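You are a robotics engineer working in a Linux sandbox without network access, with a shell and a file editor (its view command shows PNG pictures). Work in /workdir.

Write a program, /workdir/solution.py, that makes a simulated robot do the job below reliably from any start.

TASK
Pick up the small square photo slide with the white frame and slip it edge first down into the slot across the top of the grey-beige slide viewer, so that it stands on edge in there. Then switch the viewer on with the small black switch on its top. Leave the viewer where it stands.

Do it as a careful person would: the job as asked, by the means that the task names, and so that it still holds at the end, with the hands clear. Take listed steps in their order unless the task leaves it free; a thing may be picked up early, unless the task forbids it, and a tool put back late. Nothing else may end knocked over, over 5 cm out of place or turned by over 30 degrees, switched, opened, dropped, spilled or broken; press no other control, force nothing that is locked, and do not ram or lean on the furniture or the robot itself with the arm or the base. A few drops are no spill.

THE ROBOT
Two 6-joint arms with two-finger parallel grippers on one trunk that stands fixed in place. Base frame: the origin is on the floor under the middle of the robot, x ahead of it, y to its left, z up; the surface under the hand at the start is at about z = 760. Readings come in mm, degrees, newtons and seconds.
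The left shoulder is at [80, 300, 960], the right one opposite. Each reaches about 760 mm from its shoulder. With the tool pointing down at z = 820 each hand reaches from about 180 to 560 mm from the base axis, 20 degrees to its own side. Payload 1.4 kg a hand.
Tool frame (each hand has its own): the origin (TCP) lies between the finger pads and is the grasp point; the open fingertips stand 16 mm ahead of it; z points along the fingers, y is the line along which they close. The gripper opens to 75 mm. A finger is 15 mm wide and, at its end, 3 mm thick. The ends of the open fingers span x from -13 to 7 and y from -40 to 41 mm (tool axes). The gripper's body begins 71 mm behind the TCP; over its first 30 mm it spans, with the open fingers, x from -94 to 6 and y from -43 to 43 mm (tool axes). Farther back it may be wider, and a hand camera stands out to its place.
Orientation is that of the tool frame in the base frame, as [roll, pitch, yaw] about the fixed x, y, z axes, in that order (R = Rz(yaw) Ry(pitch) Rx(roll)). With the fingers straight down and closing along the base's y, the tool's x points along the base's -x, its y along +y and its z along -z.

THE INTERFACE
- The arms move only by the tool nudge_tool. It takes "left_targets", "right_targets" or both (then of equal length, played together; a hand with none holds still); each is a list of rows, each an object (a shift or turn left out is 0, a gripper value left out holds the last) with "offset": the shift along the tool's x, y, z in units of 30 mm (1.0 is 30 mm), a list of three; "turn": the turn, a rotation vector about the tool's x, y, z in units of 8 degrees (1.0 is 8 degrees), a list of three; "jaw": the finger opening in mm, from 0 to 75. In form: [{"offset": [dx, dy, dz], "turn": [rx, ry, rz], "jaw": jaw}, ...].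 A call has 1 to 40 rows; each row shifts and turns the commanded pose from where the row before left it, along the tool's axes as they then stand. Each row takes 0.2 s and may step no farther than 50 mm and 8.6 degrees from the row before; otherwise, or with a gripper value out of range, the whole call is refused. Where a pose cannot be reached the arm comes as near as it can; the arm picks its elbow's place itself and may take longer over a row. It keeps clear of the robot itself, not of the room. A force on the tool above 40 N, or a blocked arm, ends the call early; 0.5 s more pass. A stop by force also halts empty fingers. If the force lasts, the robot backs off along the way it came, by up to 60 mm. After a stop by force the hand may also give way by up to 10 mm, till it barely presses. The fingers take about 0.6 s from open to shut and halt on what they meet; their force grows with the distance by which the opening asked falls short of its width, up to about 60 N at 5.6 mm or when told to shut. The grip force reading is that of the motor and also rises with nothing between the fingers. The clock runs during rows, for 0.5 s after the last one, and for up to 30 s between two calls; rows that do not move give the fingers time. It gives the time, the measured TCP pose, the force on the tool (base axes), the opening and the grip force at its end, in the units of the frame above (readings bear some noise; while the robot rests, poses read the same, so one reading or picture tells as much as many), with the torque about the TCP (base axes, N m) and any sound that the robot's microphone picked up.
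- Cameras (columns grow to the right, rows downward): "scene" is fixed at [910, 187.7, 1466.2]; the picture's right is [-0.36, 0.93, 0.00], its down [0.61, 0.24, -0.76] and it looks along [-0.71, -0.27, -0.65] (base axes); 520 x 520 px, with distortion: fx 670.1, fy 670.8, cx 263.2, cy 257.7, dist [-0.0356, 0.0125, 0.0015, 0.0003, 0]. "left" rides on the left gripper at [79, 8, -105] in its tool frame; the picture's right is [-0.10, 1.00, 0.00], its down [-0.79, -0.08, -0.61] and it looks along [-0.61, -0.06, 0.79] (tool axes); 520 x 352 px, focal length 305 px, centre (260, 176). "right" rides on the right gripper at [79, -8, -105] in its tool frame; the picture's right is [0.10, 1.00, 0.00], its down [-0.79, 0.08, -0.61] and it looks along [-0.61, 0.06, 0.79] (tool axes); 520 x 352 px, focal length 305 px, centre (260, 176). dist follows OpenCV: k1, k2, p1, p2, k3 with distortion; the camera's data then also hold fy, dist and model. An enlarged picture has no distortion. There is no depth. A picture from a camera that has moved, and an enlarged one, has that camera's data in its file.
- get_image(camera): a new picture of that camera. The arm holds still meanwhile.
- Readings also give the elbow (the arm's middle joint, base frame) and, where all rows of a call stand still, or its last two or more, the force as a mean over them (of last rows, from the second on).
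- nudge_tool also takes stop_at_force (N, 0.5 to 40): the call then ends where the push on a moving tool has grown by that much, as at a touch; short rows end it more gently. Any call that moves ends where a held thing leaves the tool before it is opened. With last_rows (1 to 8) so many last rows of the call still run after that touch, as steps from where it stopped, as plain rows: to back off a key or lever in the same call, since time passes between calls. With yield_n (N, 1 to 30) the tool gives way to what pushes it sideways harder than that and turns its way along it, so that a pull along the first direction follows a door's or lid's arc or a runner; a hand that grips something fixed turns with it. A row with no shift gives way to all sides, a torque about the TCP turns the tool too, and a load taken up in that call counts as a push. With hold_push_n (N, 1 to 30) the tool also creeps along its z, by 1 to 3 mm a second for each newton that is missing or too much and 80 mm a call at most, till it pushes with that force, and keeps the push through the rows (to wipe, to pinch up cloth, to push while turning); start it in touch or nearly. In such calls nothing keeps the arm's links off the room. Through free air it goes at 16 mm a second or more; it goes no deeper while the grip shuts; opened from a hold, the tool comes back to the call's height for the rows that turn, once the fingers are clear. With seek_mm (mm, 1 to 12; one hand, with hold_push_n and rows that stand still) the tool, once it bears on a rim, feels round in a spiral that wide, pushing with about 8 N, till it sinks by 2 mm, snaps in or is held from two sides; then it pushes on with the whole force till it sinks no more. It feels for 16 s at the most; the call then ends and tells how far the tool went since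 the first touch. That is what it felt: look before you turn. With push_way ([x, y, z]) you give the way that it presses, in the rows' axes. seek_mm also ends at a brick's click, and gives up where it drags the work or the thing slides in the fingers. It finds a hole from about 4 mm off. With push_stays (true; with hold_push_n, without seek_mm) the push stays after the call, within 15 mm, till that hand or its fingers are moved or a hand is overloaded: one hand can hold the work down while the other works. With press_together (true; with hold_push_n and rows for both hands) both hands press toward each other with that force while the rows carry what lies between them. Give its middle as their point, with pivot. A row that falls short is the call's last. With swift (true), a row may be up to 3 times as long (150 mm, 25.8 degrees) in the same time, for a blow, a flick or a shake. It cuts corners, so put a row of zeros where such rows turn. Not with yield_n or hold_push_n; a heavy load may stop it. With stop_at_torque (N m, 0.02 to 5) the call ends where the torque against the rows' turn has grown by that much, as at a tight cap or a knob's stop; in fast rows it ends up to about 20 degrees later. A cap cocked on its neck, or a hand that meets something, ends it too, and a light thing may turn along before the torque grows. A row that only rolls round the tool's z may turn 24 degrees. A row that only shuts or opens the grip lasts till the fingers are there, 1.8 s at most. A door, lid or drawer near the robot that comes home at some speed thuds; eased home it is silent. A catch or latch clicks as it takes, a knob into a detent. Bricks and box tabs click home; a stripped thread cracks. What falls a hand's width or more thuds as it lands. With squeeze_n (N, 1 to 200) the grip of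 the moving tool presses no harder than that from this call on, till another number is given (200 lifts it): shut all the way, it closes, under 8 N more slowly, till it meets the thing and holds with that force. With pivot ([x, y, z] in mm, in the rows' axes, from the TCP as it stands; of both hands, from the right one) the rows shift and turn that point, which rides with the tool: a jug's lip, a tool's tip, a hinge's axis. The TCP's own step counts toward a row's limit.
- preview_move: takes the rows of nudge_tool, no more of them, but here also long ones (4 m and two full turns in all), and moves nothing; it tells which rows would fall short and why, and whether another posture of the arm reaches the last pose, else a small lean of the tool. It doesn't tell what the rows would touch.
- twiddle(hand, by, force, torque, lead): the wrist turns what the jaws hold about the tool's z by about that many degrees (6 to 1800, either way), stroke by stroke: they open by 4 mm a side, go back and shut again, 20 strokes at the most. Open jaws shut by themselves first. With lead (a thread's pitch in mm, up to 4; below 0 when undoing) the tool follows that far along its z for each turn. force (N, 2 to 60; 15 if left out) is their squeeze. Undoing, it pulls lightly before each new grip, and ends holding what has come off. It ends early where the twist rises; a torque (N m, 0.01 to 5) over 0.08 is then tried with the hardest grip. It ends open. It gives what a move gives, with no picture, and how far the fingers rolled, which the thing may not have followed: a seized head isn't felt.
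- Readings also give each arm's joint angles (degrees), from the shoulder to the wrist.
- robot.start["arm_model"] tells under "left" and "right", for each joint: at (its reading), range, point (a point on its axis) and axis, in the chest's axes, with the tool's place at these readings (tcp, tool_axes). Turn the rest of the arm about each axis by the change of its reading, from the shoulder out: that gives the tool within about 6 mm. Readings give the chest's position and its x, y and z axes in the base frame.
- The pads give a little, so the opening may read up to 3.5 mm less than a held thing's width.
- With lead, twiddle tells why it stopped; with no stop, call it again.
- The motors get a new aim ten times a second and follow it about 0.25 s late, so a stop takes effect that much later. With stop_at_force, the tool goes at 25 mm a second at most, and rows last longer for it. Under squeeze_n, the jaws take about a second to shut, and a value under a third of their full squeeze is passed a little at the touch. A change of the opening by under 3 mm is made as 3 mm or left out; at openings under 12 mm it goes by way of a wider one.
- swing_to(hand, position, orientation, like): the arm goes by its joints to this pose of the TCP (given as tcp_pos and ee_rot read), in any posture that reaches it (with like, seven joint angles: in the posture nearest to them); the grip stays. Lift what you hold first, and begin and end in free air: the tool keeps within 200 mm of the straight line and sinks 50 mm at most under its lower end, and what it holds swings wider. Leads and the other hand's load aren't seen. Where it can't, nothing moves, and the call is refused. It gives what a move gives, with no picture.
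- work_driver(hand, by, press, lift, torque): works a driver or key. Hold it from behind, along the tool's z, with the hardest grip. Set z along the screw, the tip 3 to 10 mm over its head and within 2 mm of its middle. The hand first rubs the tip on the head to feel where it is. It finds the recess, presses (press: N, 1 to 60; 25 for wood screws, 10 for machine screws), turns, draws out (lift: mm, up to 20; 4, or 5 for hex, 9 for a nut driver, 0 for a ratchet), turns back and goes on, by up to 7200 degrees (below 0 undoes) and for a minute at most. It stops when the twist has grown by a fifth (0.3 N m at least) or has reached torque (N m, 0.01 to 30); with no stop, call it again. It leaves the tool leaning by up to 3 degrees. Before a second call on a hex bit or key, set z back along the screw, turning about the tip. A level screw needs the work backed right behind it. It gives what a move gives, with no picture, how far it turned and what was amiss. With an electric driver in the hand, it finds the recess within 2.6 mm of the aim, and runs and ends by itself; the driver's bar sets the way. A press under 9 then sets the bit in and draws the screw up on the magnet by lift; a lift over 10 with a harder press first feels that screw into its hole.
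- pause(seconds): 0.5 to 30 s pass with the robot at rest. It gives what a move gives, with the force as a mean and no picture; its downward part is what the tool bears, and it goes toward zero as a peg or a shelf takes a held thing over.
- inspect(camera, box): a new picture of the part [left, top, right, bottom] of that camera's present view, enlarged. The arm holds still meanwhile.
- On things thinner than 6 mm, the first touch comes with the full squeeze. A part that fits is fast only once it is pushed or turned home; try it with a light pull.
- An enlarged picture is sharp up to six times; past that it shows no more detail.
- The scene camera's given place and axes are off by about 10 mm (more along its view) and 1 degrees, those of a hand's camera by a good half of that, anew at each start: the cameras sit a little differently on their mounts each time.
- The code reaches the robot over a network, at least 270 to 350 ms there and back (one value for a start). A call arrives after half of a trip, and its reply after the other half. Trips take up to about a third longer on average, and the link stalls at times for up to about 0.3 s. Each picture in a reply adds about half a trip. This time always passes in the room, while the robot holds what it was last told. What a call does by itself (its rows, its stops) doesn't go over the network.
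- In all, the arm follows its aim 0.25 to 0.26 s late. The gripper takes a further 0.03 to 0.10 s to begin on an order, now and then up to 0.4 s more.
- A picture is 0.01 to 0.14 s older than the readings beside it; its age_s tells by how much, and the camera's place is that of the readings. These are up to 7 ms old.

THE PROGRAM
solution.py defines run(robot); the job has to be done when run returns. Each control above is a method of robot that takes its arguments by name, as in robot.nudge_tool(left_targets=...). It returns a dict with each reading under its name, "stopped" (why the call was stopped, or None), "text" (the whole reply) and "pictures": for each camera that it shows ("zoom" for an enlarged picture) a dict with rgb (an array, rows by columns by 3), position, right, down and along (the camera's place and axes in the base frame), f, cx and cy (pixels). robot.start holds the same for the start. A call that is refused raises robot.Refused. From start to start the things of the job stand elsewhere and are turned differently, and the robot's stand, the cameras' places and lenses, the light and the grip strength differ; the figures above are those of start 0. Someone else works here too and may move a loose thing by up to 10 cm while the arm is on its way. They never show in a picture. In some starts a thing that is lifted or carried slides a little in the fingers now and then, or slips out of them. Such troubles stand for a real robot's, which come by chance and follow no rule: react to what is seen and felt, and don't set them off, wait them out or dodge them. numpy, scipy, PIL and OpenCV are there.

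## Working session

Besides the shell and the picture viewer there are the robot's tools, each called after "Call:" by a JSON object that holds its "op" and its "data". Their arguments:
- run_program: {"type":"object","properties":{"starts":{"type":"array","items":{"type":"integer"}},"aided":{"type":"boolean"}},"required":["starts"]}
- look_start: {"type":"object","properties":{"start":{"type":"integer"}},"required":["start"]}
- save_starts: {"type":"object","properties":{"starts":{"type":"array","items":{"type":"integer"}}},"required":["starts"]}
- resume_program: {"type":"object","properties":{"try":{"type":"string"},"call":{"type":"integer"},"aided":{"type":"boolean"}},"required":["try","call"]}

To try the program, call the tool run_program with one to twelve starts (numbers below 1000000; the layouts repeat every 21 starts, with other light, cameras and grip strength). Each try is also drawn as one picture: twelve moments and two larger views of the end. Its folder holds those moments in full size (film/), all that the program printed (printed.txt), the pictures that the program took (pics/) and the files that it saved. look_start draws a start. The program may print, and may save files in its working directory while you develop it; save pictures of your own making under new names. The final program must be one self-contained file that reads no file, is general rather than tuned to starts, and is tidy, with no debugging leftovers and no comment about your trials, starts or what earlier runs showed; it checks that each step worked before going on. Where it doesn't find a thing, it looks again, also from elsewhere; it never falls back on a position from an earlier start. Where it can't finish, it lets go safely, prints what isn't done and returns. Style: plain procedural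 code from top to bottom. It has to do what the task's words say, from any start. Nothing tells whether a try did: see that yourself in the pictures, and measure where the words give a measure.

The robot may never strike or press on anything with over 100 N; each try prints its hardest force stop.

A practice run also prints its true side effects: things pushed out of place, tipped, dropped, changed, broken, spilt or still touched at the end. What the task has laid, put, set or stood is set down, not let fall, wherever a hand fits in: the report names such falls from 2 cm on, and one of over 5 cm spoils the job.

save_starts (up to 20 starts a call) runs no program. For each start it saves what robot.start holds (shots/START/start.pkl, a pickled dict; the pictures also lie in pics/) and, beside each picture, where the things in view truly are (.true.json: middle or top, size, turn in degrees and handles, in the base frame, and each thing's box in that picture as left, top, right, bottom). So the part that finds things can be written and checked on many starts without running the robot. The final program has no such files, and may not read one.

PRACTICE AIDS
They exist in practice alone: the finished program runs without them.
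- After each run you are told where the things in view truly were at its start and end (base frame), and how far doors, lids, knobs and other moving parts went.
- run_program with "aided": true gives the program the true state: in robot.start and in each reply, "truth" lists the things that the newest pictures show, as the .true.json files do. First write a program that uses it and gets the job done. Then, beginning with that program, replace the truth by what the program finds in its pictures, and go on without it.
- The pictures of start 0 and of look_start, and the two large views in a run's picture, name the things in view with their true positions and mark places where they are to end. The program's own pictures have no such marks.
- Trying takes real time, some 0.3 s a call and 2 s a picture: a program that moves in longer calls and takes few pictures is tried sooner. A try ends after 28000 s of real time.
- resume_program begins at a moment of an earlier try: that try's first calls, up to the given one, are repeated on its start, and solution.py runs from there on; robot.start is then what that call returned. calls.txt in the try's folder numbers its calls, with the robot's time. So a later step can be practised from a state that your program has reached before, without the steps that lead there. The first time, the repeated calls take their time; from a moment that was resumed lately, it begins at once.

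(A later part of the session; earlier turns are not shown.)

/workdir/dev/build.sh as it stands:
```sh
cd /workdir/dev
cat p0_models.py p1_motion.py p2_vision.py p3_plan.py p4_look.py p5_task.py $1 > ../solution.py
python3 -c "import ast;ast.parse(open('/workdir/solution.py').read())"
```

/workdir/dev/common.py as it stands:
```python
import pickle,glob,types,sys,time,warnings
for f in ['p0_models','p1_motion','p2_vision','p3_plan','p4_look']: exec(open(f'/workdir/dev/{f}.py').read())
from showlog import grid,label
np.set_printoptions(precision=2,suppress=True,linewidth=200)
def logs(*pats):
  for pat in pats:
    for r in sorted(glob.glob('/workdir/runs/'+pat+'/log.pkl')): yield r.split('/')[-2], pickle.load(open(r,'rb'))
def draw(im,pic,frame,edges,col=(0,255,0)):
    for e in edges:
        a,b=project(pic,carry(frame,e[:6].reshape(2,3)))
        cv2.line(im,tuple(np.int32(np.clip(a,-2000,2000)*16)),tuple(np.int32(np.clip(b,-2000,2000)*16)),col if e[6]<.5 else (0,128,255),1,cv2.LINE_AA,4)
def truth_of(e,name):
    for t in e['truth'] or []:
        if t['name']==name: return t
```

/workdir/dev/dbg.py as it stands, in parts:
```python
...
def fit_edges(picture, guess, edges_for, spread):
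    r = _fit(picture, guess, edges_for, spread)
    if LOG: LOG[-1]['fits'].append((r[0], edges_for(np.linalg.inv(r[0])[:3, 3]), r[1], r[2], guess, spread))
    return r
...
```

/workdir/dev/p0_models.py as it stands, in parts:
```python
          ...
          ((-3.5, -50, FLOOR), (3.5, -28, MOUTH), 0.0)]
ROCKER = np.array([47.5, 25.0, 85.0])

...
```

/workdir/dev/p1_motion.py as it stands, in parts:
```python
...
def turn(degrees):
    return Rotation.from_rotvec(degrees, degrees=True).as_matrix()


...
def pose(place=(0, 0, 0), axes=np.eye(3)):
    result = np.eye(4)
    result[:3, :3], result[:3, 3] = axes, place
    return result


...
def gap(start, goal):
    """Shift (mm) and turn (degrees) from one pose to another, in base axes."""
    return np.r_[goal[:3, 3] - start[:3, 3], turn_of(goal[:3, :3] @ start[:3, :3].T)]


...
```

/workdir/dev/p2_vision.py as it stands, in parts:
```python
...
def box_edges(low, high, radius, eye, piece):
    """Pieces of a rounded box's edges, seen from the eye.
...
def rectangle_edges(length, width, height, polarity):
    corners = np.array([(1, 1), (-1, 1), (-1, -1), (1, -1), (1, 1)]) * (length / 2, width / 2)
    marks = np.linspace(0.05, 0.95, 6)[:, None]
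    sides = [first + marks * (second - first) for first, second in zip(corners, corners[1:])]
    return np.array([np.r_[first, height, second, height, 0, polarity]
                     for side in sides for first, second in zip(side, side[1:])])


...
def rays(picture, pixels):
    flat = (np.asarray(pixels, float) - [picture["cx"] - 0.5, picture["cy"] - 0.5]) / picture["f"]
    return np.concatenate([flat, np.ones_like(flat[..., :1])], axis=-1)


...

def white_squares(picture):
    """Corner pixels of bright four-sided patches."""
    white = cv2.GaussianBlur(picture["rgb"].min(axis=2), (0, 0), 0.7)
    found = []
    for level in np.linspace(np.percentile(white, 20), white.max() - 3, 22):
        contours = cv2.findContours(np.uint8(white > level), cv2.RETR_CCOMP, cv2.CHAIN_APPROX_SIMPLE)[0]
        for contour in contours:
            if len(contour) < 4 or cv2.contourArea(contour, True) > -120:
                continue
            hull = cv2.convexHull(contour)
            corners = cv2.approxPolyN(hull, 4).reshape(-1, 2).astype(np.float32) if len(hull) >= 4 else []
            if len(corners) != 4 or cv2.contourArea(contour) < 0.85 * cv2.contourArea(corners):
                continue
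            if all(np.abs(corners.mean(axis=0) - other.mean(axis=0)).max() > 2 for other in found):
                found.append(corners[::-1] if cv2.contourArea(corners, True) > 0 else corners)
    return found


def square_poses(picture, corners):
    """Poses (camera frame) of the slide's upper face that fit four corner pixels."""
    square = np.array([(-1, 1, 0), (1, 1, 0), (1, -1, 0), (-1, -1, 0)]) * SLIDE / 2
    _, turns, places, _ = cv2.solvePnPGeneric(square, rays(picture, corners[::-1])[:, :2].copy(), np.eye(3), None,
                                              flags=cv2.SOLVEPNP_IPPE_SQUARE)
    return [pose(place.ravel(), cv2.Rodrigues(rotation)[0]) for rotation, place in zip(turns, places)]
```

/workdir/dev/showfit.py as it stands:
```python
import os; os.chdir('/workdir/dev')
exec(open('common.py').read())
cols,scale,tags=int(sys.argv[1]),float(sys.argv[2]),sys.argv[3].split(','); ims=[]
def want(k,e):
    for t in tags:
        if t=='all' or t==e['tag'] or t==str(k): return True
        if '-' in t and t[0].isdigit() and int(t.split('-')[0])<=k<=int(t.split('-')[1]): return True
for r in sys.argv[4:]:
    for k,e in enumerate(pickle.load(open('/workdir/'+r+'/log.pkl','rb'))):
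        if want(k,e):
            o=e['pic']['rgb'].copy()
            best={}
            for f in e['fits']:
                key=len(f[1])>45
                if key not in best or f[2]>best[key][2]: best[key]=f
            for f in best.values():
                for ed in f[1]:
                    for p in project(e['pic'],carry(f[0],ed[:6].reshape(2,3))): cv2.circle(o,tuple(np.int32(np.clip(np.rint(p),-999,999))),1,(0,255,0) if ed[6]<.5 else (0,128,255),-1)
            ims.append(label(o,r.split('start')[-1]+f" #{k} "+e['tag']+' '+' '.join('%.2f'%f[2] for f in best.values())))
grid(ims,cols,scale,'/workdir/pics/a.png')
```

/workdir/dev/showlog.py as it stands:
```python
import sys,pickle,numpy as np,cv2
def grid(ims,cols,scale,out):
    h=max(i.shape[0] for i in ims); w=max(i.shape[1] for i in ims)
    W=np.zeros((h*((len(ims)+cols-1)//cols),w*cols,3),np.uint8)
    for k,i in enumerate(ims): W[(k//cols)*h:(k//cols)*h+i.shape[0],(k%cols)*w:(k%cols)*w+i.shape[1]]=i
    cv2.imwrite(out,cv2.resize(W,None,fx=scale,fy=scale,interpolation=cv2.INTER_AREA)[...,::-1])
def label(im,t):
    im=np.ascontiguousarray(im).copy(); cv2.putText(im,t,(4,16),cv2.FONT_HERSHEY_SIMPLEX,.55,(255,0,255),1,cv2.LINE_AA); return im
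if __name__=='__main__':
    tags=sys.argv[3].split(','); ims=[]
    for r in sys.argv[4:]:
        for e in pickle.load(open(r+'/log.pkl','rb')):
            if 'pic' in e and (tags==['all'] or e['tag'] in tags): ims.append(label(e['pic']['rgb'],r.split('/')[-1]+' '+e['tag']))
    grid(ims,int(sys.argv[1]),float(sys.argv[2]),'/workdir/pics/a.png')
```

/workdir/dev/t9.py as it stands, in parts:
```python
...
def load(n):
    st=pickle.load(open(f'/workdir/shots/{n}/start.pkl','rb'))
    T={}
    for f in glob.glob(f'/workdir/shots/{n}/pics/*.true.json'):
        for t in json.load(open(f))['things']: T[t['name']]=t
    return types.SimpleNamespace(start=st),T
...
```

```bash
cd /workdir; sed -n 1,140p runs/018_start4/trace.txt | cut -c1-170 | sed 's/check_hold.check_hold/ch/' | awk 'NR<75'
```

```text
eye right [-5.   1.3 -3.7  0.  -0.  -0. ]
eye left [-2.2 -3.3  5.  -0.1  0.   0.1]
#0 survey t 10.2 tcp [329.5  15.4 930.8] jaw 75.1 S [384.0, -172.0, 761.0] 0 V [443.0, 70.0, 802.0]
      [0.92, 0.76, 0.6, 0.91, 0.37] [419.8  72.5 761.1] -0.3 tilt [-1.4  0.7] trust 1.0 
      [0.92, 0.76, 0.6, 0.91, 0.37, 1.0] [ 379.9 -166.2  766. ] -59.0 tilt [-1.2  0. ] trust 0.6 
#1 pick t 14.7 tcp [ 389.2 -181.4  893.5] jaw 65.9 S [384.0, -172.0, 761.0] 0 V [443.0, 70.0, 802.0]
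      [1.0] [ 384.  -174.3  761.8] -59.0 tilt [-1.2 -0. ] trust 0.0 
#2 pick t 17.9 tcp [ 390.5 -188.   808.8] jaw 65.9 S [384.0, -172.0, 761.0] 0 V [443.0, 70.0, 802.0]
      [1.0] [ 384.8 -173.2  761.3] -59.1 tilt [-0.4  0.2] trust 0.7 
#3 pick t 19.8 tcp [ 393.3 -186.7  784.2] jaw 65.9 S [384.0, -172.0, 761.0] 0 V [443.0, 70.0, 802.0]
      [1.0] [ 383.8 -171.4  760.4] -58.9 tilt [-0.5 -0.3] trust 0.8 
#4 pick t 21.8 tcp [ 393.8 -186.5  777.3] jaw 65.9 S [384.0, -172.0, 761.0] 0 V [443.0, 70.0, 802.0]
      [1.0] [ 384.  -171.2  759.7] -58.9 tilt [-0.8 -0.5] trust 0.9 
#5 pick.ch t 25.5 tcp [ 392.  -186.8  777.1] jaw 49.1 S [383.0, -172.0, 762.0] 0 V [443.0, 70.0, 802.0]
      [0.94, 0.44] held change [ 0.  -1.2  0.7 -0.3  0.8 -0.5] True
#6 pick.ch t 30.3 tcp [ 391.8 -186.   885.3] jaw 49.1 S [384.0, -171.0, 870.0] 0 V [443.0, 70.0, 802.0]
      [0.97, 0.39] held change [-0.   0.   0.1 -0.1 -0.1 -0.1] True
#7 insert.ch t 35.0 tcp [377.   72.7 916.8] jaw 49.1 S [386.0, 69.0, 890.0] 68 V [443.0, 70.0, 802.0]
      [0.85, 0.44] held change [0.  0.  0.2 0.4 0.  0.1] True
#8 insert.track_viewer t 35.0 tcp [377.   72.7 916.8] jaw 49.1 S [386.0, 69.0, 890.0] 68 V [443.0, 70.0, 802.0]
      [0.88] [422.2  72.7 763.1] -0.4 tilt [-2.4 -0.2] trust 1.0 edge [-45.8  -0.5 107.4] rot [-0.8 21.4 -0.6]
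#9 insert.ch t 37.9 tcp [387.4  71.9 876.9] jaw 48.9 S [406.0, 65.0, 853.0] 89 V [443.0, 70.0, 802.0]
      [0.85, 0.41] held change [-0.  -0.  -0.4  0.2 -1.2  0.1] True
#10 insert.track_viewer t 37.9 tcp [387.4  71.9 876.9] jaw 48.9 S [406.0, 65.0, 853.0] 89 V [443.0, 70.0, 802.0]
      [0.85] [419.6  76.8 764.6] -0.2 tilt [-2.4  0.1] trust 0.8 edge [-16.5  -4.6  68.7] rot [-0.1  1.9 -0.5]
#11 insert.ch t 41.5 tcp [396.1  75.4 863.3] jaw 48.9 S [416.0, 70.0, 842.0] 93 V [443.0, 70.0, 802.0]
      [0.82, 0.39] held change [ 0.   0.   0.2 -0.6  1.  -0.1] True
#12 insert.track_viewer t 41.5 tcp [396.1  75.4 863.3] jaw 48.9 S [416.0, 70.0, 842.0] 93 V [443.0, 70.0, 802.0]
      [0.89] [419.6  75.7 763.8] 0.2 tilt [-2.4  0.3] trust 0.5 edge [-5.  0. 57.] rot [-0.3 -2.7  0.1]
#13 insert.ch t 46.9 tcp [402.2  75.7 859.6] jaw 48.9 S [420.0, 71.0, 838.0] 92 V [443.0, 70.0, 802.0]
      [0.85, 0.35] held change [-0.   0.  -0.   0.2 -0.5  0. ] True
#14 insert.track_viewer t 46.9 tcp [402.2  75.7 859.6] jaw 48.9 S [420.0, 71.0, 838.0] 92 V [443.0, 70.0, 802.0]
      [0.88] [421.4  74.5 763.8] 0.2 tilt [-2.4  0.4] trust 0.5 edge [-1.4  1.6 53. ] rot [-0.  -1.3 -0.1]
#15 insert.ch t 51.0 tcp [402.9  73.8 859.4] jaw 48.9 S [421.0, 69.0, 837.0] 93 V [443.0, 70.0, 802.0]
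      [0.85, 0.41] held change [-0. -0. -0.  0.  0. -0.] True
#16 insert.track_viewer t 51.0 tcp [402.9  73.8 859.4] jaw 48.9 S [421.0, 69.0, 837.0] 93 V [443.0, 70.0, 802.0]
      [0.81] [420.8  74.7 764.5] 0.3 tilt [-2.4  0.5] trust 0.5 edge [ 0.4 -0.5 52.3] rot [ 0.  -2.  -0.3]
#17 insert.ch t 53.7 tcp [403.1  74.3 852.8] jaw 48.9 S [422.0, 70.0, 831.0] 93 V [444.0, 70.0, 802.0]
      [0.96, 0.33] held change [-0.   0.   0.   0.6 -5.8 -0. ] True
#18 insert.track_viewer t 53.7 tcp [403.1  74.3 852.8] jaw 48.9 S [422.0, 70.0, 831.0] 93 V [444.0, 70.0, 802.0]
      [0.71] [421.1  74.8 763.9] 0.6 tilt [-2.4  0.6] trust 0.5 edge [-2.2 -0.  46.4] rot [ 0.   3.8 -1.1]
#19 insert.ch t 58.1 tcp [401.   73.6 857.5] jaw 48.9 S [423.0, 68.0, 837.0] 99 V [447.0, 70.0, 802.0]
      [0.94, 0.41] held change [ 0.  -0.  -0.1 -0.4  3.1  0.2] True
#20 insert.track_viewer t 58.1 tcp [401.   73.6 857.5] jaw 48.9 S [423.0, 68.0, 837.0] 99 V [447.0, 70.0, 802.0]
      [0.82] [422.   76.3 764.4] 1.1 tilt [-2.3  0.6] trust 0.5 edge [ 0.6 -2.  52.6] rot [-0.3 -5.3 -0. ]
#21 insert.ch t 60.2 tcp [402.   76.1 859.3] jaw 48.9 S [421.0, 72.0, 838.0] 95 V [447.0, 70.0, 802.0]
      [0.94, 0.35] held change [ 0.   0.  -0.   0.1 -0.3 -0. ] True
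#22 insert.track_viewer t 60.2 tcp [402.   76.1 859.3] jaw 48.9 S [421.0, 72.0, 838.0] 95 V [447.0, 70.0, 802.0]
      [0.76] [423.   74.2 764.5] 1.6 tilt [-2.4  0.6] trust 0.5 edge [-1.7  2.9 53.1] rot [ 0.  -1.8 -0.2]
#23 insert.ch t 64.4 tcp [403.7  73.1 859.9] jaw 48.9 S [423.0, 69.0, 838.0] 95 V [447.0, 70.0, 802.0]
      [0.94, 0.41] held change [-0.   0.   0.  -0.   0.1  0. ] True
#24 insert.track_viewer t 64.4 tcp [403.7  73.1 859.9] jaw 48.9 S [423.0, 69.0, 838.0] 95 V [447.0, 70.0, 802.0]
      [0.8] [422.8  74.6 764.8] 2.3 tilt [-2.5  0.7] trust 0.5 edge [ 0.1 -0.4 53.4] rot [ 0.  -1.9 -0.9]
#25 insert.ch t 67.1 tcp [403.9  73.6 852.2] jaw 48.9 S [423.0, 70.0, 831.0] 96 V [447.0, 70.0, 802.0]
      [0.96, 0.37] held change [ 0.   0.   0.4  0.2 -3.1 -0.2] True
#26 insert.track_viewer t 67.1 tcp [403.9  73.6 852.2] jaw 48.9 S [423.0, 70.0, 831.0] 96 V [447.0, 70.0, 802.0]
      [0.68] [423.   74.2 764.6] 1.9 tilt [-2.4  0.7] trust 0.5 edge [-1.5  0.8 46. ] rot [0.4 1.  0. ]
#27 insert.ch t 69.6 tcp [403.1  73.  843.5] jaw 48.9 S [425.0, 68.0, 823.0] 97 V [448.0, 70.0, 802.0]
      [1.0, 0.45] held change [-0.  -0.   0.5 -1.3 -1.9  0.2] True
#28 insert.track_viewer t 69.6 tcp [403.1  73.  843.5] jaw 48.9 S [425.0, 68.0, 823.0] 97 V [448.0, 70.0, 802.0]
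      [0.94] [422.7  75.6 764.4] 2.9 tilt [-2.4  0.6] trust 0.5 edge [-1.7 -1.3 38.3] rot [-0.1  0.4  0.8]
#29 insert.ch t 72.1 tcp [403.1  73.7 835. ] jaw 48.9 S [425.0, 68.0, 816.0] 99 V [449.0, 70.0, 802.0]
      [1.0, 0.47] held change [ 0.2  0.   1.  -0.3 -1.1  0.1] True
#30 insert.track_viewer t 72.1 tcp [403.1  73.7 835. ] jaw 48.9 S [425.0, 68.0, 816.0] 99 V [449.0, 70.0, 802.0]
      [0.67] [423.5  75.7 764.1] 3.2 tilt [-2.4  0.5] trust 0.5 edge [-2.7 -1.  30.4] rot [-0.3 -0.1  0.2]
#31 insert.ch t 74.3 tcp [403.7  75.  829.3] jaw 48.9 S [427.0, 69.0, 811.0] 100 V [451.0, 70.0, 802.0]
      [1.0, 0.5] held change [ 0.1  0.   0.8 -0.1 -1.8  0.1] True
#32 insert.track_viewer t 74.3 tcp [403.7  75.  829.3] jaw 48.9 S [427.0, 69.0, 811.0] 100 V [451.0, 70.0, 802.0]
      [0.92] [425.   75.9 762.8] 2.8 tilt [-2.3  0.5] trust 0.5 edge [-4.   0.1 26.4] rot [-0.3  0.1  0.3]
#33 insert.ch t 80.1 tcp [406.2  74.3 855.9] jaw 48.9 S [429.0, 69.0, 837.0] 102 V [455.0, 70.0, 802.0]
      [0.94, 0.33] held change [-0.3 -0.  -2.1  1.4  5.6 -0.1] True
#34 insert.track_viewer t 80.1 tcp [406.2  74.3 855.9] jaw 48.9 S [429.0, 69.0, 837.0] 102 V [455.0, 70.0, 802.0]
      [0.96] [422.3  77.6 762.8] 4.0 tilt [-2.4  0. ] trust 0.5 edge [ 7.4 -2.8 54.5] rot [-0.3 -8.3 -2.7]
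#35 insert.ch t 82.3 tcp [403.3  75.5 857.5] jaw 48.9 S [422.0, 72.0, 837.0] 96 V [455.0, 70.0, 802.0]
```

```bash
cd /workdir; python3 dev/showfit.py 3 0.9 16,17,18,27,30,32 runs/018_start4
```

```text
(no output)
```

View /workdir/pics/a.png

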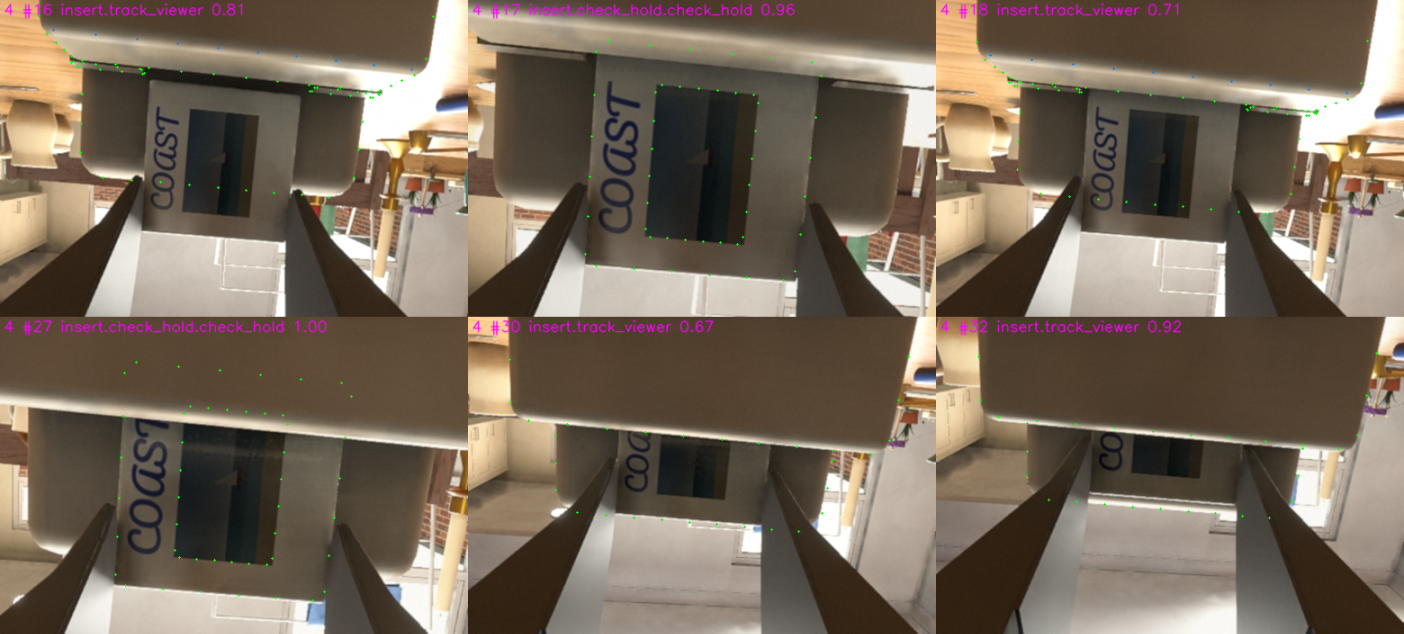

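```bash
cd /workdir; grep -n "stands_in_slot" -B7 -A3 runs/018_start4/trace.txt | cut -c1-170 | sed 's/check_hold.check_hold/ch/'; python3 - <<'EOF'
import pickle,numpy as np
for r in ('018_start4','018_start5'):
  L=pickle.load(open(f'/workdir/runs/{r}/log.pkl','rb'))
  for k,e in enumerate(L):
    if 'stands' in e['tag']: print(r,k,[round(float(f[2]),2) for f in e['fits']])
EOF
python3 dev/showfit.py 3 0.9 insert.stands_in_slot,switch_on,switch_on.face_viewer runs/018_start4 runs/018_start5
```

```text
152-      [0.75] [435.   76.8 763.2] 3.2 tilt [-2.4  0.4] trust 0.5 edge [-1.2 -0.7 29.1] rot [-0.  -0.3  0.1]
153-#74 insert.ch t 183.4 tcp [415.9  75.8 828.3] jaw 48.9 S [438.0, 70.0, 809.0] 97 V [461.0, 71.0, 802.0]
154-      [0.71, 1.0] held change [ 0.1 -0.   0.4  0.4 -0.8 -0.1] True
155-#75 insert.track_viewer t 183.4 tcp [415.9  75.8 828.3] jaw 48.9 S [438.0, 70.0, 809.0] 98 V [461.0, 71.0, 802.0]
156-      [0.92] [435.5  76.8 762.7] 3.2 tilt [-2.4  0.4] trust 0.5 edge [-1.9  0.1 24.8] rot [ 0.3 -0.7 -0.9]
157-#76 insert.track_viewer t 188.1 tcp [398.2  75.7 857.8] jaw 62.1 S [437.0, 71.0, 807.0] 99 V [461.0, 71.0, 802.0]
158-      [0.8] [437.6  76.3 764.7] 3.5 tilt [-2.5  0.5] trust 0.5 
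159:#77 insert.stands_in_slot t 188.1 tcp [398.2  75.7 857.8] jaw 62.1 S [437.0, 71.0, 807.0] 99 V [461.0, 71.0, 802.0]
160-#78 survey t 195.8 tcp [330.   14.5 932.2] jaw 75.1 S [437.0, 71.0, 807.0] 99 V [461.0, 71.0, 802.0]
161-      [0.81, 0.84, 0.51, 0.63, 0.58] [438.9  68.7 761.5] 2.6 tilt [-2.4  0.3] trust 1.0 
162-#79 survey t 199.1 tcp [ 330.2 -150.1  930.2] jaw 75.1 S [437.0, 71.0, 807.0] 99 V [461.0, 71.0, 802.0]
018_start4 77 [0.44, 0.67, 0.58]
018_start5 34 [0.44, 1.0]
```

View /workdir/pics/a.png

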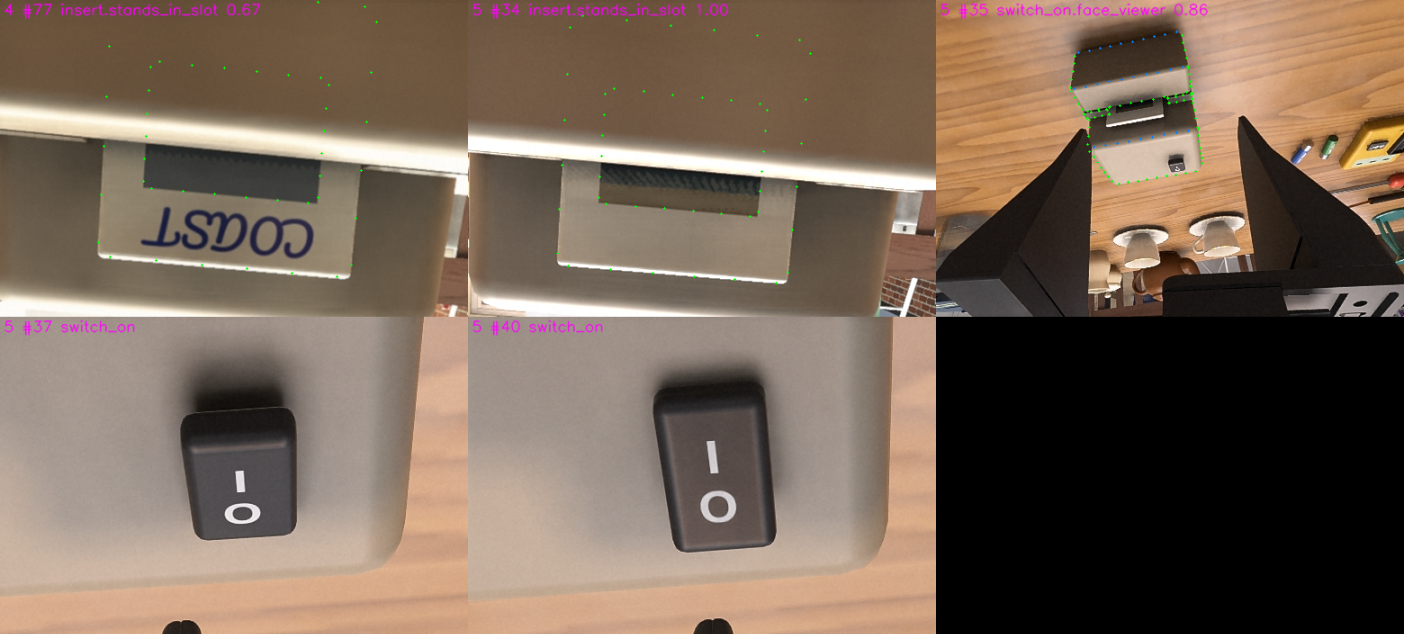

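```bash
cd /workdir/dev; cat > t19.py <<'EOF'
exec(open('common.py').read())
L=pickle.load(open('/workdir/runs/018_start5/log.pkl','rb'))
print([t for t in L[37]['truth'] if 'switch' in t['name']]); print([t for t in L[40]['truth'] if 'switch' in t['name']])
ims=[]
for k,ang in ((37,12),(40,-12)):
    e=L[k]; V=L[k-1]['fits'][-1][0]; pic=dict(e['pic']); pic['clear']=pic['rgb'].astype(np.float32)
    for lo,hi,r in [(-1,7,1.5),(0,7,1.5),(0,8,1.5),(-1,7,2),(0,7,2),(0,8,2),(0,7,1),(-1,6,1.5),(1,7,1.5)]:
        ef=lambda eye: np.array(box_edges((-11,-7,lo),(11,7,hi),r,eye,3.0))
        res=[]
        for a in (12,-12):
            g=V@pose(ROCKER,turn([0,a,0]))
            f,sh,d=fit_edges(pic,g,ef,[1.5,1.5,1,1,2,1.5])
            res.append((round(sh,2),gap(pose(ROCKER),np.linalg.inv(V)@f)))
            if (lo,hi,r)==(0,7,1.5):
                o=pic['rgb'].copy(); draw(o,pic,f,ef(np.linalg.inv(f)[:3,3])); ims.append(o)
        print(k,lo,hi,r,*res)
grid(ims,2,1.2,'/workdir/pics/a.png')
EOF
python3 t19.py
```

```text
[{'name': 'slide viewer switch', 'centre': [522.0, 45.0, 849.0], 'handles': [[513.0, 45.0, 853.0]], 'moves': 'turns', 'axis': [-0.02, -1.0, 0.0], 'pivot': [521.0, 45.0, 845.0], 'now': -0.0, 'shut_open': [0.0, 24.0]}]
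[{'name': 'slide viewer switch', 'centre': [522.0, 44.0, 849.0], 'handles': [[512.0, 45.0, 849.0]], 'moves': 'turns', 'axis': [-0.02, -1.0, 0.0], 'pivot': [522.0, 44.0, 845.0], 'now': 24.0, 'shut_open': [0.0, 24.0]}]
37 -1 7 1.5 (np.float64(0.8), array([-1.01, -0.42,  1.66,  0.51,  9.55,  0.15])) (np.float64(0.73), array([ 0.28,  0.54, -0.94, -0.11, -8.5 ,  0.01]))
37 0 7 1.5 (np.float64(0.93), array([ 2.7 ,  0.61, -1.88,  0.27,  9.19,  0.01])) (np.float64(0.73), array([ 0.39,  0.57, -1.03,  0.13, -8.23,  0.16]))
37 0 8 1.5 (np.float64(0.8), array([-0.41, -0.46,  0.52,  0.1 , 14.43,  0.22])) (np.float64(0.67), array([-0.16, -0.57, -1.33,  0.43, -7.66,  1.58]))
37 -1 7 2 (np.float64(0.97), array([ 2.73,  0.62, -1.44,  0.3 , 10.98, -0.01])) (np.float64(0.77), array([ 0.6 ,  0.59, -0.93,  0.15, -7.89,  0.6 ]))
37 0 7 2 (np.float64(0.93), array([ 2.13,  0.61, -1.23,  0.23,  7.84,  0.03])) (np.float64(0.7), array([ 1.44,  0.59, -1.76, -0.05, -8.94, -0.52]))
37 0 8 2 (np.float64(0.8), array([-0.91, -0.46,  1.09,  0.08, 13.17,  0.27])) (np.float64(0.67), array([-0.59, -0.59, -0.71,  0.24, -9.68,  1.68]))
37 0 7 1 (np.float64(0.91), array([-0.2 , -0.46,  1.03,  0.02, 12.66,  0.29])) (np.float64(0.52), array([ -1.76,  -0.44,   0.58,   0.33, -13.65,   0.24]))
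37 -1 6 1.5 (np.float64(0.93), array([ 2.92,  0.61, -0.96,  0.28,  9.15,  0.01])) (np.float64(0.73), array([ 0.54,  0.57, -0.33,  0.07, -8.46,  0.11]))
37 1 7 1.5 (np.float64(0.93), array([-1.02, -0.45,  1.62,  0.2 ,  9.14,  0.29])) (np.float64(0.9), array([ 1.13,  0.57, -1.71,  0.  , -7.8 , -0.12]))
40 -1 7 1.5 (np.float64(0.77), array([ 2.92,  0.36, -0.33, -0.3 ,  5.14, -0.31])) (np.float64(0.92), array([  1.22,   0.28,  -0.3 ,  -2.35, -15.58,  -0.3 ]))
40 0 7 1.5 (np.float64(0.83), array([ 2.76,  0.37, -0.49, -0.18,  1.62, -0.32])) (np.float64(0.85), array([  2.51,   0.27,  -0.98,  -1.35, -14.6 ,  -0.1 ]))
40 0 8 1.5 (np.float64(0.73), array([ 2.67,  0.37, -1.17, -0.24,  5.27, -0.33])) (np.float64(0.9), array([  1.2 ,   0.24,  -0.9 ,  -2.79, -15.55,  -0.38]))
40 -1 7 2 (np.float64(0.74), array([ 2.81,  0.32, -0.12, -0.74,  3.24, -0.54])) (np.float64(0.82), array([  1.29,   0.29,  -0.98,  -0.9 , -13.49,   0.02]))
40 0 7 2 (np.float64(0.67), array([-0.06,  0.29, -2.04, -0.38, 14.4 , -0.81])) (np.float64(0.69), array([  2.31,   0.31,  -0.56,  -0.78, -16.71,   0.09]))
40 0 8 2 (np.float64(0.74), array([ 2.53,  0.31, -0.89, -0.9 ,  3.46, -0.57])) (np.float64(0.82), array([  1.36,   0.27,  -1.79,  -1.11, -13.19,  -0.05]))
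40 0 7 1 (np.float64(0.86), array([ 2.59,  0.34, -0.43, -1.11,  3.69, -0.78])) (np.float64(0.83), array([  2.54,   0.26,  -1.27,  -1.55, -14.94,  -0.15]))
40 -1 6 1.5 (np.float64(0.9), array([ 2.82,  0.33,  0.46, -1.01,  1.58, -0.56])) (np.float64(0.8), array([  2.38,   0.38,  -0.13,  -0.07, -14.93,   0.3 ]))
40 1 7 1.5 (np.float64(0.87), array([ 1.35,  0.37, -0.41, -1.12,  4.17, -1.03])) (np.float64(0.85), array([  2.33,   0.28,  -0.84,  -1.3 , -16.72,  -0.04]))
```

View /workdir/pics/a.png

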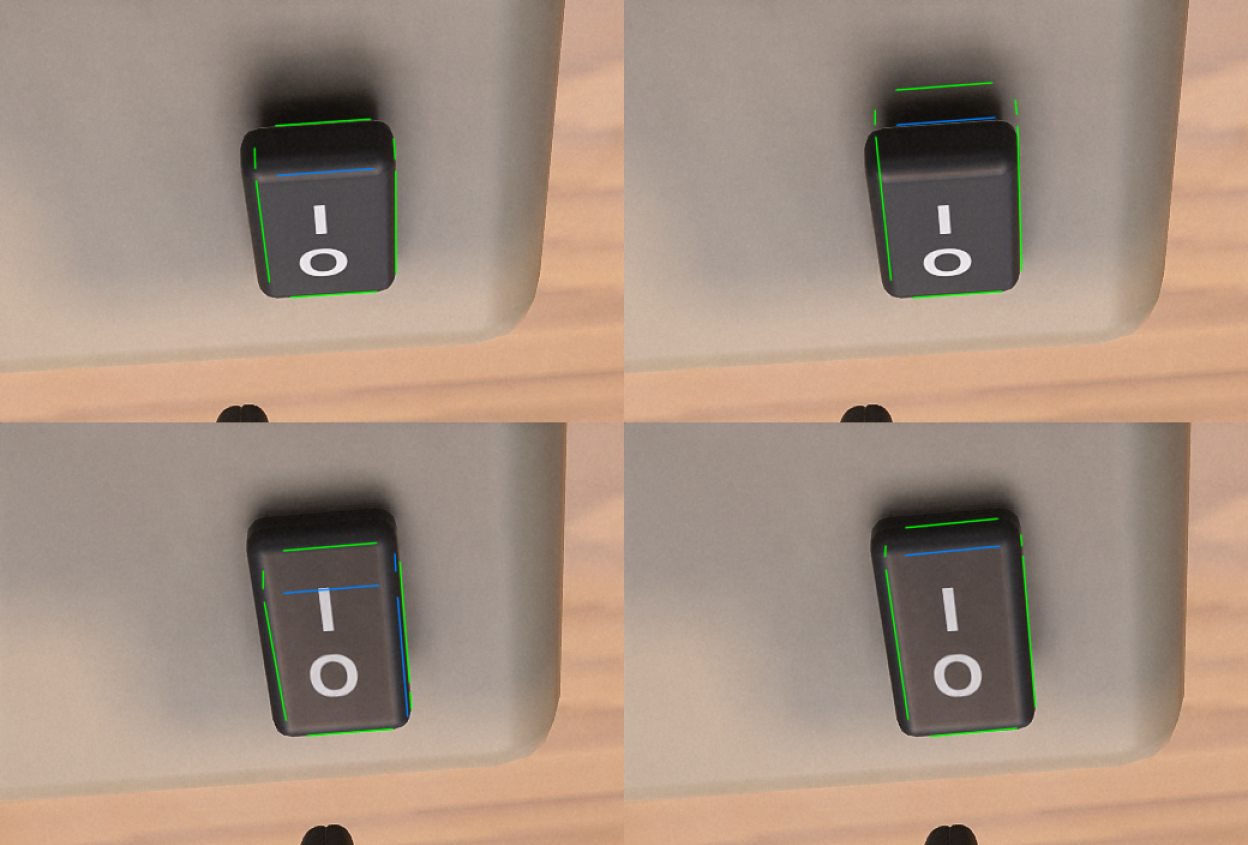

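```bash
cd /workdir/dev; python3 - <<'EOF'
s=open('p2_vision.py').read()
a=s.index('def white_squares'); b=s.index('def square_poses')
s=s[:a]+'''def bright_patches(picture, levels):
    """Outlines of the patches that are whiter than their surroundings, at a number of thresholds."""
    white = cv2.GaussianBlur(picture["rgb"].min(axis=2), (0, 0), 0.7)
    for level in np.linspace(np.percentile(white, 5), white.max() - 3, levels):
        for contour in cv2.findContours(np.uint8(white > level), cv2.RETR_CCOMP, cv2.CHAIN_APPROX_SIMPLE)[0]:
            if len(contour) >= 4 and cv2.contourArea(contour, True) < -120:
                yield contour


def white_squares(picture):
    """Corner pixels of bright four-sided patches."""
    found = []
    for contour in bright_patches(picture, 26):
        hull = cv2.convexHull(contour)
        corners = cv2.approxPolyN(hull, 4).reshape(-1, 2).astype(np.float32) if len(hull) >= 4 else []
        if len(corners) != 4 or cv2.contourArea(contour) < 0.85 * cv2.contourArea(corners):
            continue
        if all(np.abs(corners.mean(axis=0) - other.mean(axis=0)).max() > 2 for other in found):
            found.append(corners[::-1] if cv2.contourArea(corners, True) > 0 else corners)
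    return found


def ring_stretch(picture, camera):
    """Length over width of the rocker's white O, cast on a level plane; None if it isn't seen.

    camera is in the viewer's frame. The O looks stretched when its end of the rocker is up.
    """
    ratios = []
    for contour in bright_patches(picture, 14):
        sight = rays(picture, contour[:, 0]) @ camera[:3, :3].T
        outline = camera[:2, 3] + sight[:, :2] / sight[:, 2:] * (RING[2] - camera[2, 3])
        moments = cv2.moments(np.float32(outline - RING[:2]))
        if 8 < moments["m00"] < 40 and np.abs(outline.mean(axis=0) - RING[:2]).max() < 9:
            length, width = [4 * np.sqrt(moments[name] / moments["m00"]) for name in ("mu20", "mu02")]
            if 3.5 < width < 6.5 and moments["m00"] > 0.75 * length * width:
                ratios.append(length / width)
    return np.median(ratios) if ratios else None


'''+s[b:]
s=s.replace("np.r_[first, height, second, height, 0, polarity]","np.r_[first, height, second, height, 0.1, polarity]")
open('p2_vision.py','w').write(s)
s=open('p0_models.py').read()
s=s.replace("ROCKER = np.array([47.5, 25.0, 85.0])","ROCKER, RING = np.array([47.5, 25.0, 85.0]), np.array([52.0, 25.0, 92.0])")
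open('p0_models.py','w').write(s)
EOF
cat > t19.py <<'EOF'
exec(open('common.py').read())
L=pickle.load(open('/workdir/runs/018_start5/log.pkl','rb'))
for k in (37,40):
    e=L[k]; V=L[k-1]['fits'][-1][0]; picture=dict(e['pic']); camera=np.linalg.inv(V)
    print(k, ring_stretch(picture,camera), camera[:3,3])
    for contour in bright_patches(picture, 14):
        sight = rays(picture, contour[:, 0]) @ camera[:3, :3].T
        outline = camera[:2, 3] + sight[:, :2] / sight[:, 2:] * (RING[2] - camera[2, 3])
        m = cv2.moments(np.float32(outline - RING[:2]))
        if m['m00']<60: print('   ',outline.mean(0), round(m['m00'],1), np.array([4 * np.sqrt(m[name] / m["m00"]) for name in ("mu20", "mu02")]))
EOF
python3 t19.py
```

```text
37 0.7884678799147823 [-67.56  26.11 210.  ]
    [52.45 24.75] 17.7 [4.29 5.25]
    [46.41 24.75] 5.1 [4.69 1.45]
    [40.52 24.85] 7.5 [ 0.79 14.71]
    [52.39 24.82] 16.8 [4.16 5.14]
    [46.49 24.75] 4.7 [4.64 1.35]
    [52.57 24.63] 16.3 [4.05 5.12]
    [46.27 24.76] 4.2 [4.37 1.28]
    [52.42 24.73] 15.8 [3.97 5.07]
    [46.31 24.76] 4.0 [4.36 1.23]
    [77.3  21.68] 12.2 [2.68 8.14]
    [56.01 54.28] 7.3 [3.6  4.11]
    [55.86 49.12] 4.5 [5.48 3.79]
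    [52.54 24.91] 15.3 [3.94 4.97]
    [46.37 24.75] 3.8 [4.32 1.16]
    [49.2  51.44] 32.0 [5.47 8.71]
    [21.92 31.27] 1.8 [1.58 2.06]
    [52.36 24.73] 15.1 [3.91 4.93]
    [46.43 24.68] 3.7 [4.35 1.13]
    [52.39 24.85] 14.8 [3.86 4.9 ]
    [46.3  24.73] 3.6 [4.35 1.1 ]
    [52.64 24.72] 14.5 [3.77 4.91]
    [46.45 24.78] 3.3 [4.26 1.05]
    [52.6  24.92] 14.2 [3.73 4.84]
    [46.42 24.78] 3.0 [4.13 0.97]
    [52.56 24.78] 13.5 [3.62 4.75]
    [46.4  24.75] 2.6 [3.94 0.88]
    [52.32 24.78] 12.9 [3.52 4.68]
40 1.212000879043669 [-65.02  35.07 211.35]
    [41.69 24.69] 7.3 [6.7  1.45]
    [51.11 24.51] 26.6 [6.43 5.27]
    [42.06 24.75] 6.7 [6.66 1.33]
    [50.54 21.36] 13.4 [24.71 14.  ]
    [50.87 24.65] 25.5 [6.3  5.16]
    [42.1  24.73] 6.1 [6.47 1.27]
    [51.07 24.41] 25.0 [6.24 5.1 ]
    [41.79 24.78] 5.8 [6.41 1.23]
    [51.11 24.34] 24.5 [6.18 5.06]
    [41.69 24.68] 5.6 [6.38 1.18]
    [51.1  24.41] 24.1 [6.12 5.02]
    [41.64 24.67] 5.4 [6.37 1.13]
    [50.76 24.46] 23.6 [6.03 5.  ]
    [41.79 24.68] 5.2 [6.37 1.09]
    [34.08 51.93] 13.7 [3.97 5.09]
    [50.91 24.6 ] 23.1 [5.96 4.94]
    [42.3  24.72] 4.9 [6.34 1.04]
    [51.37 24.71] 22.7 [5.91 4.9 ]
    [41.99 24.72] 4.6 [6.24 0.99]
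    [50.83 24.33] 22.2 [5.86 4.84]
    [41.87 24.67] 4.2 [6.14 0.93]
    [50.99 24.51] 21.7 [5.79 4.79]
    [41.58 24.71] 3.8 [6.05 0.85]
    [51.08 24.32] 20.6 [5.58 4.72]
    [41.37 24.74] 3.1 [5.67 0.75]
```

```bash
cd /workdir; python3 dev/showfit.py 3 1.0 14,15,17,19,25,27 runs/018_start5
```

```text
(no output)
```

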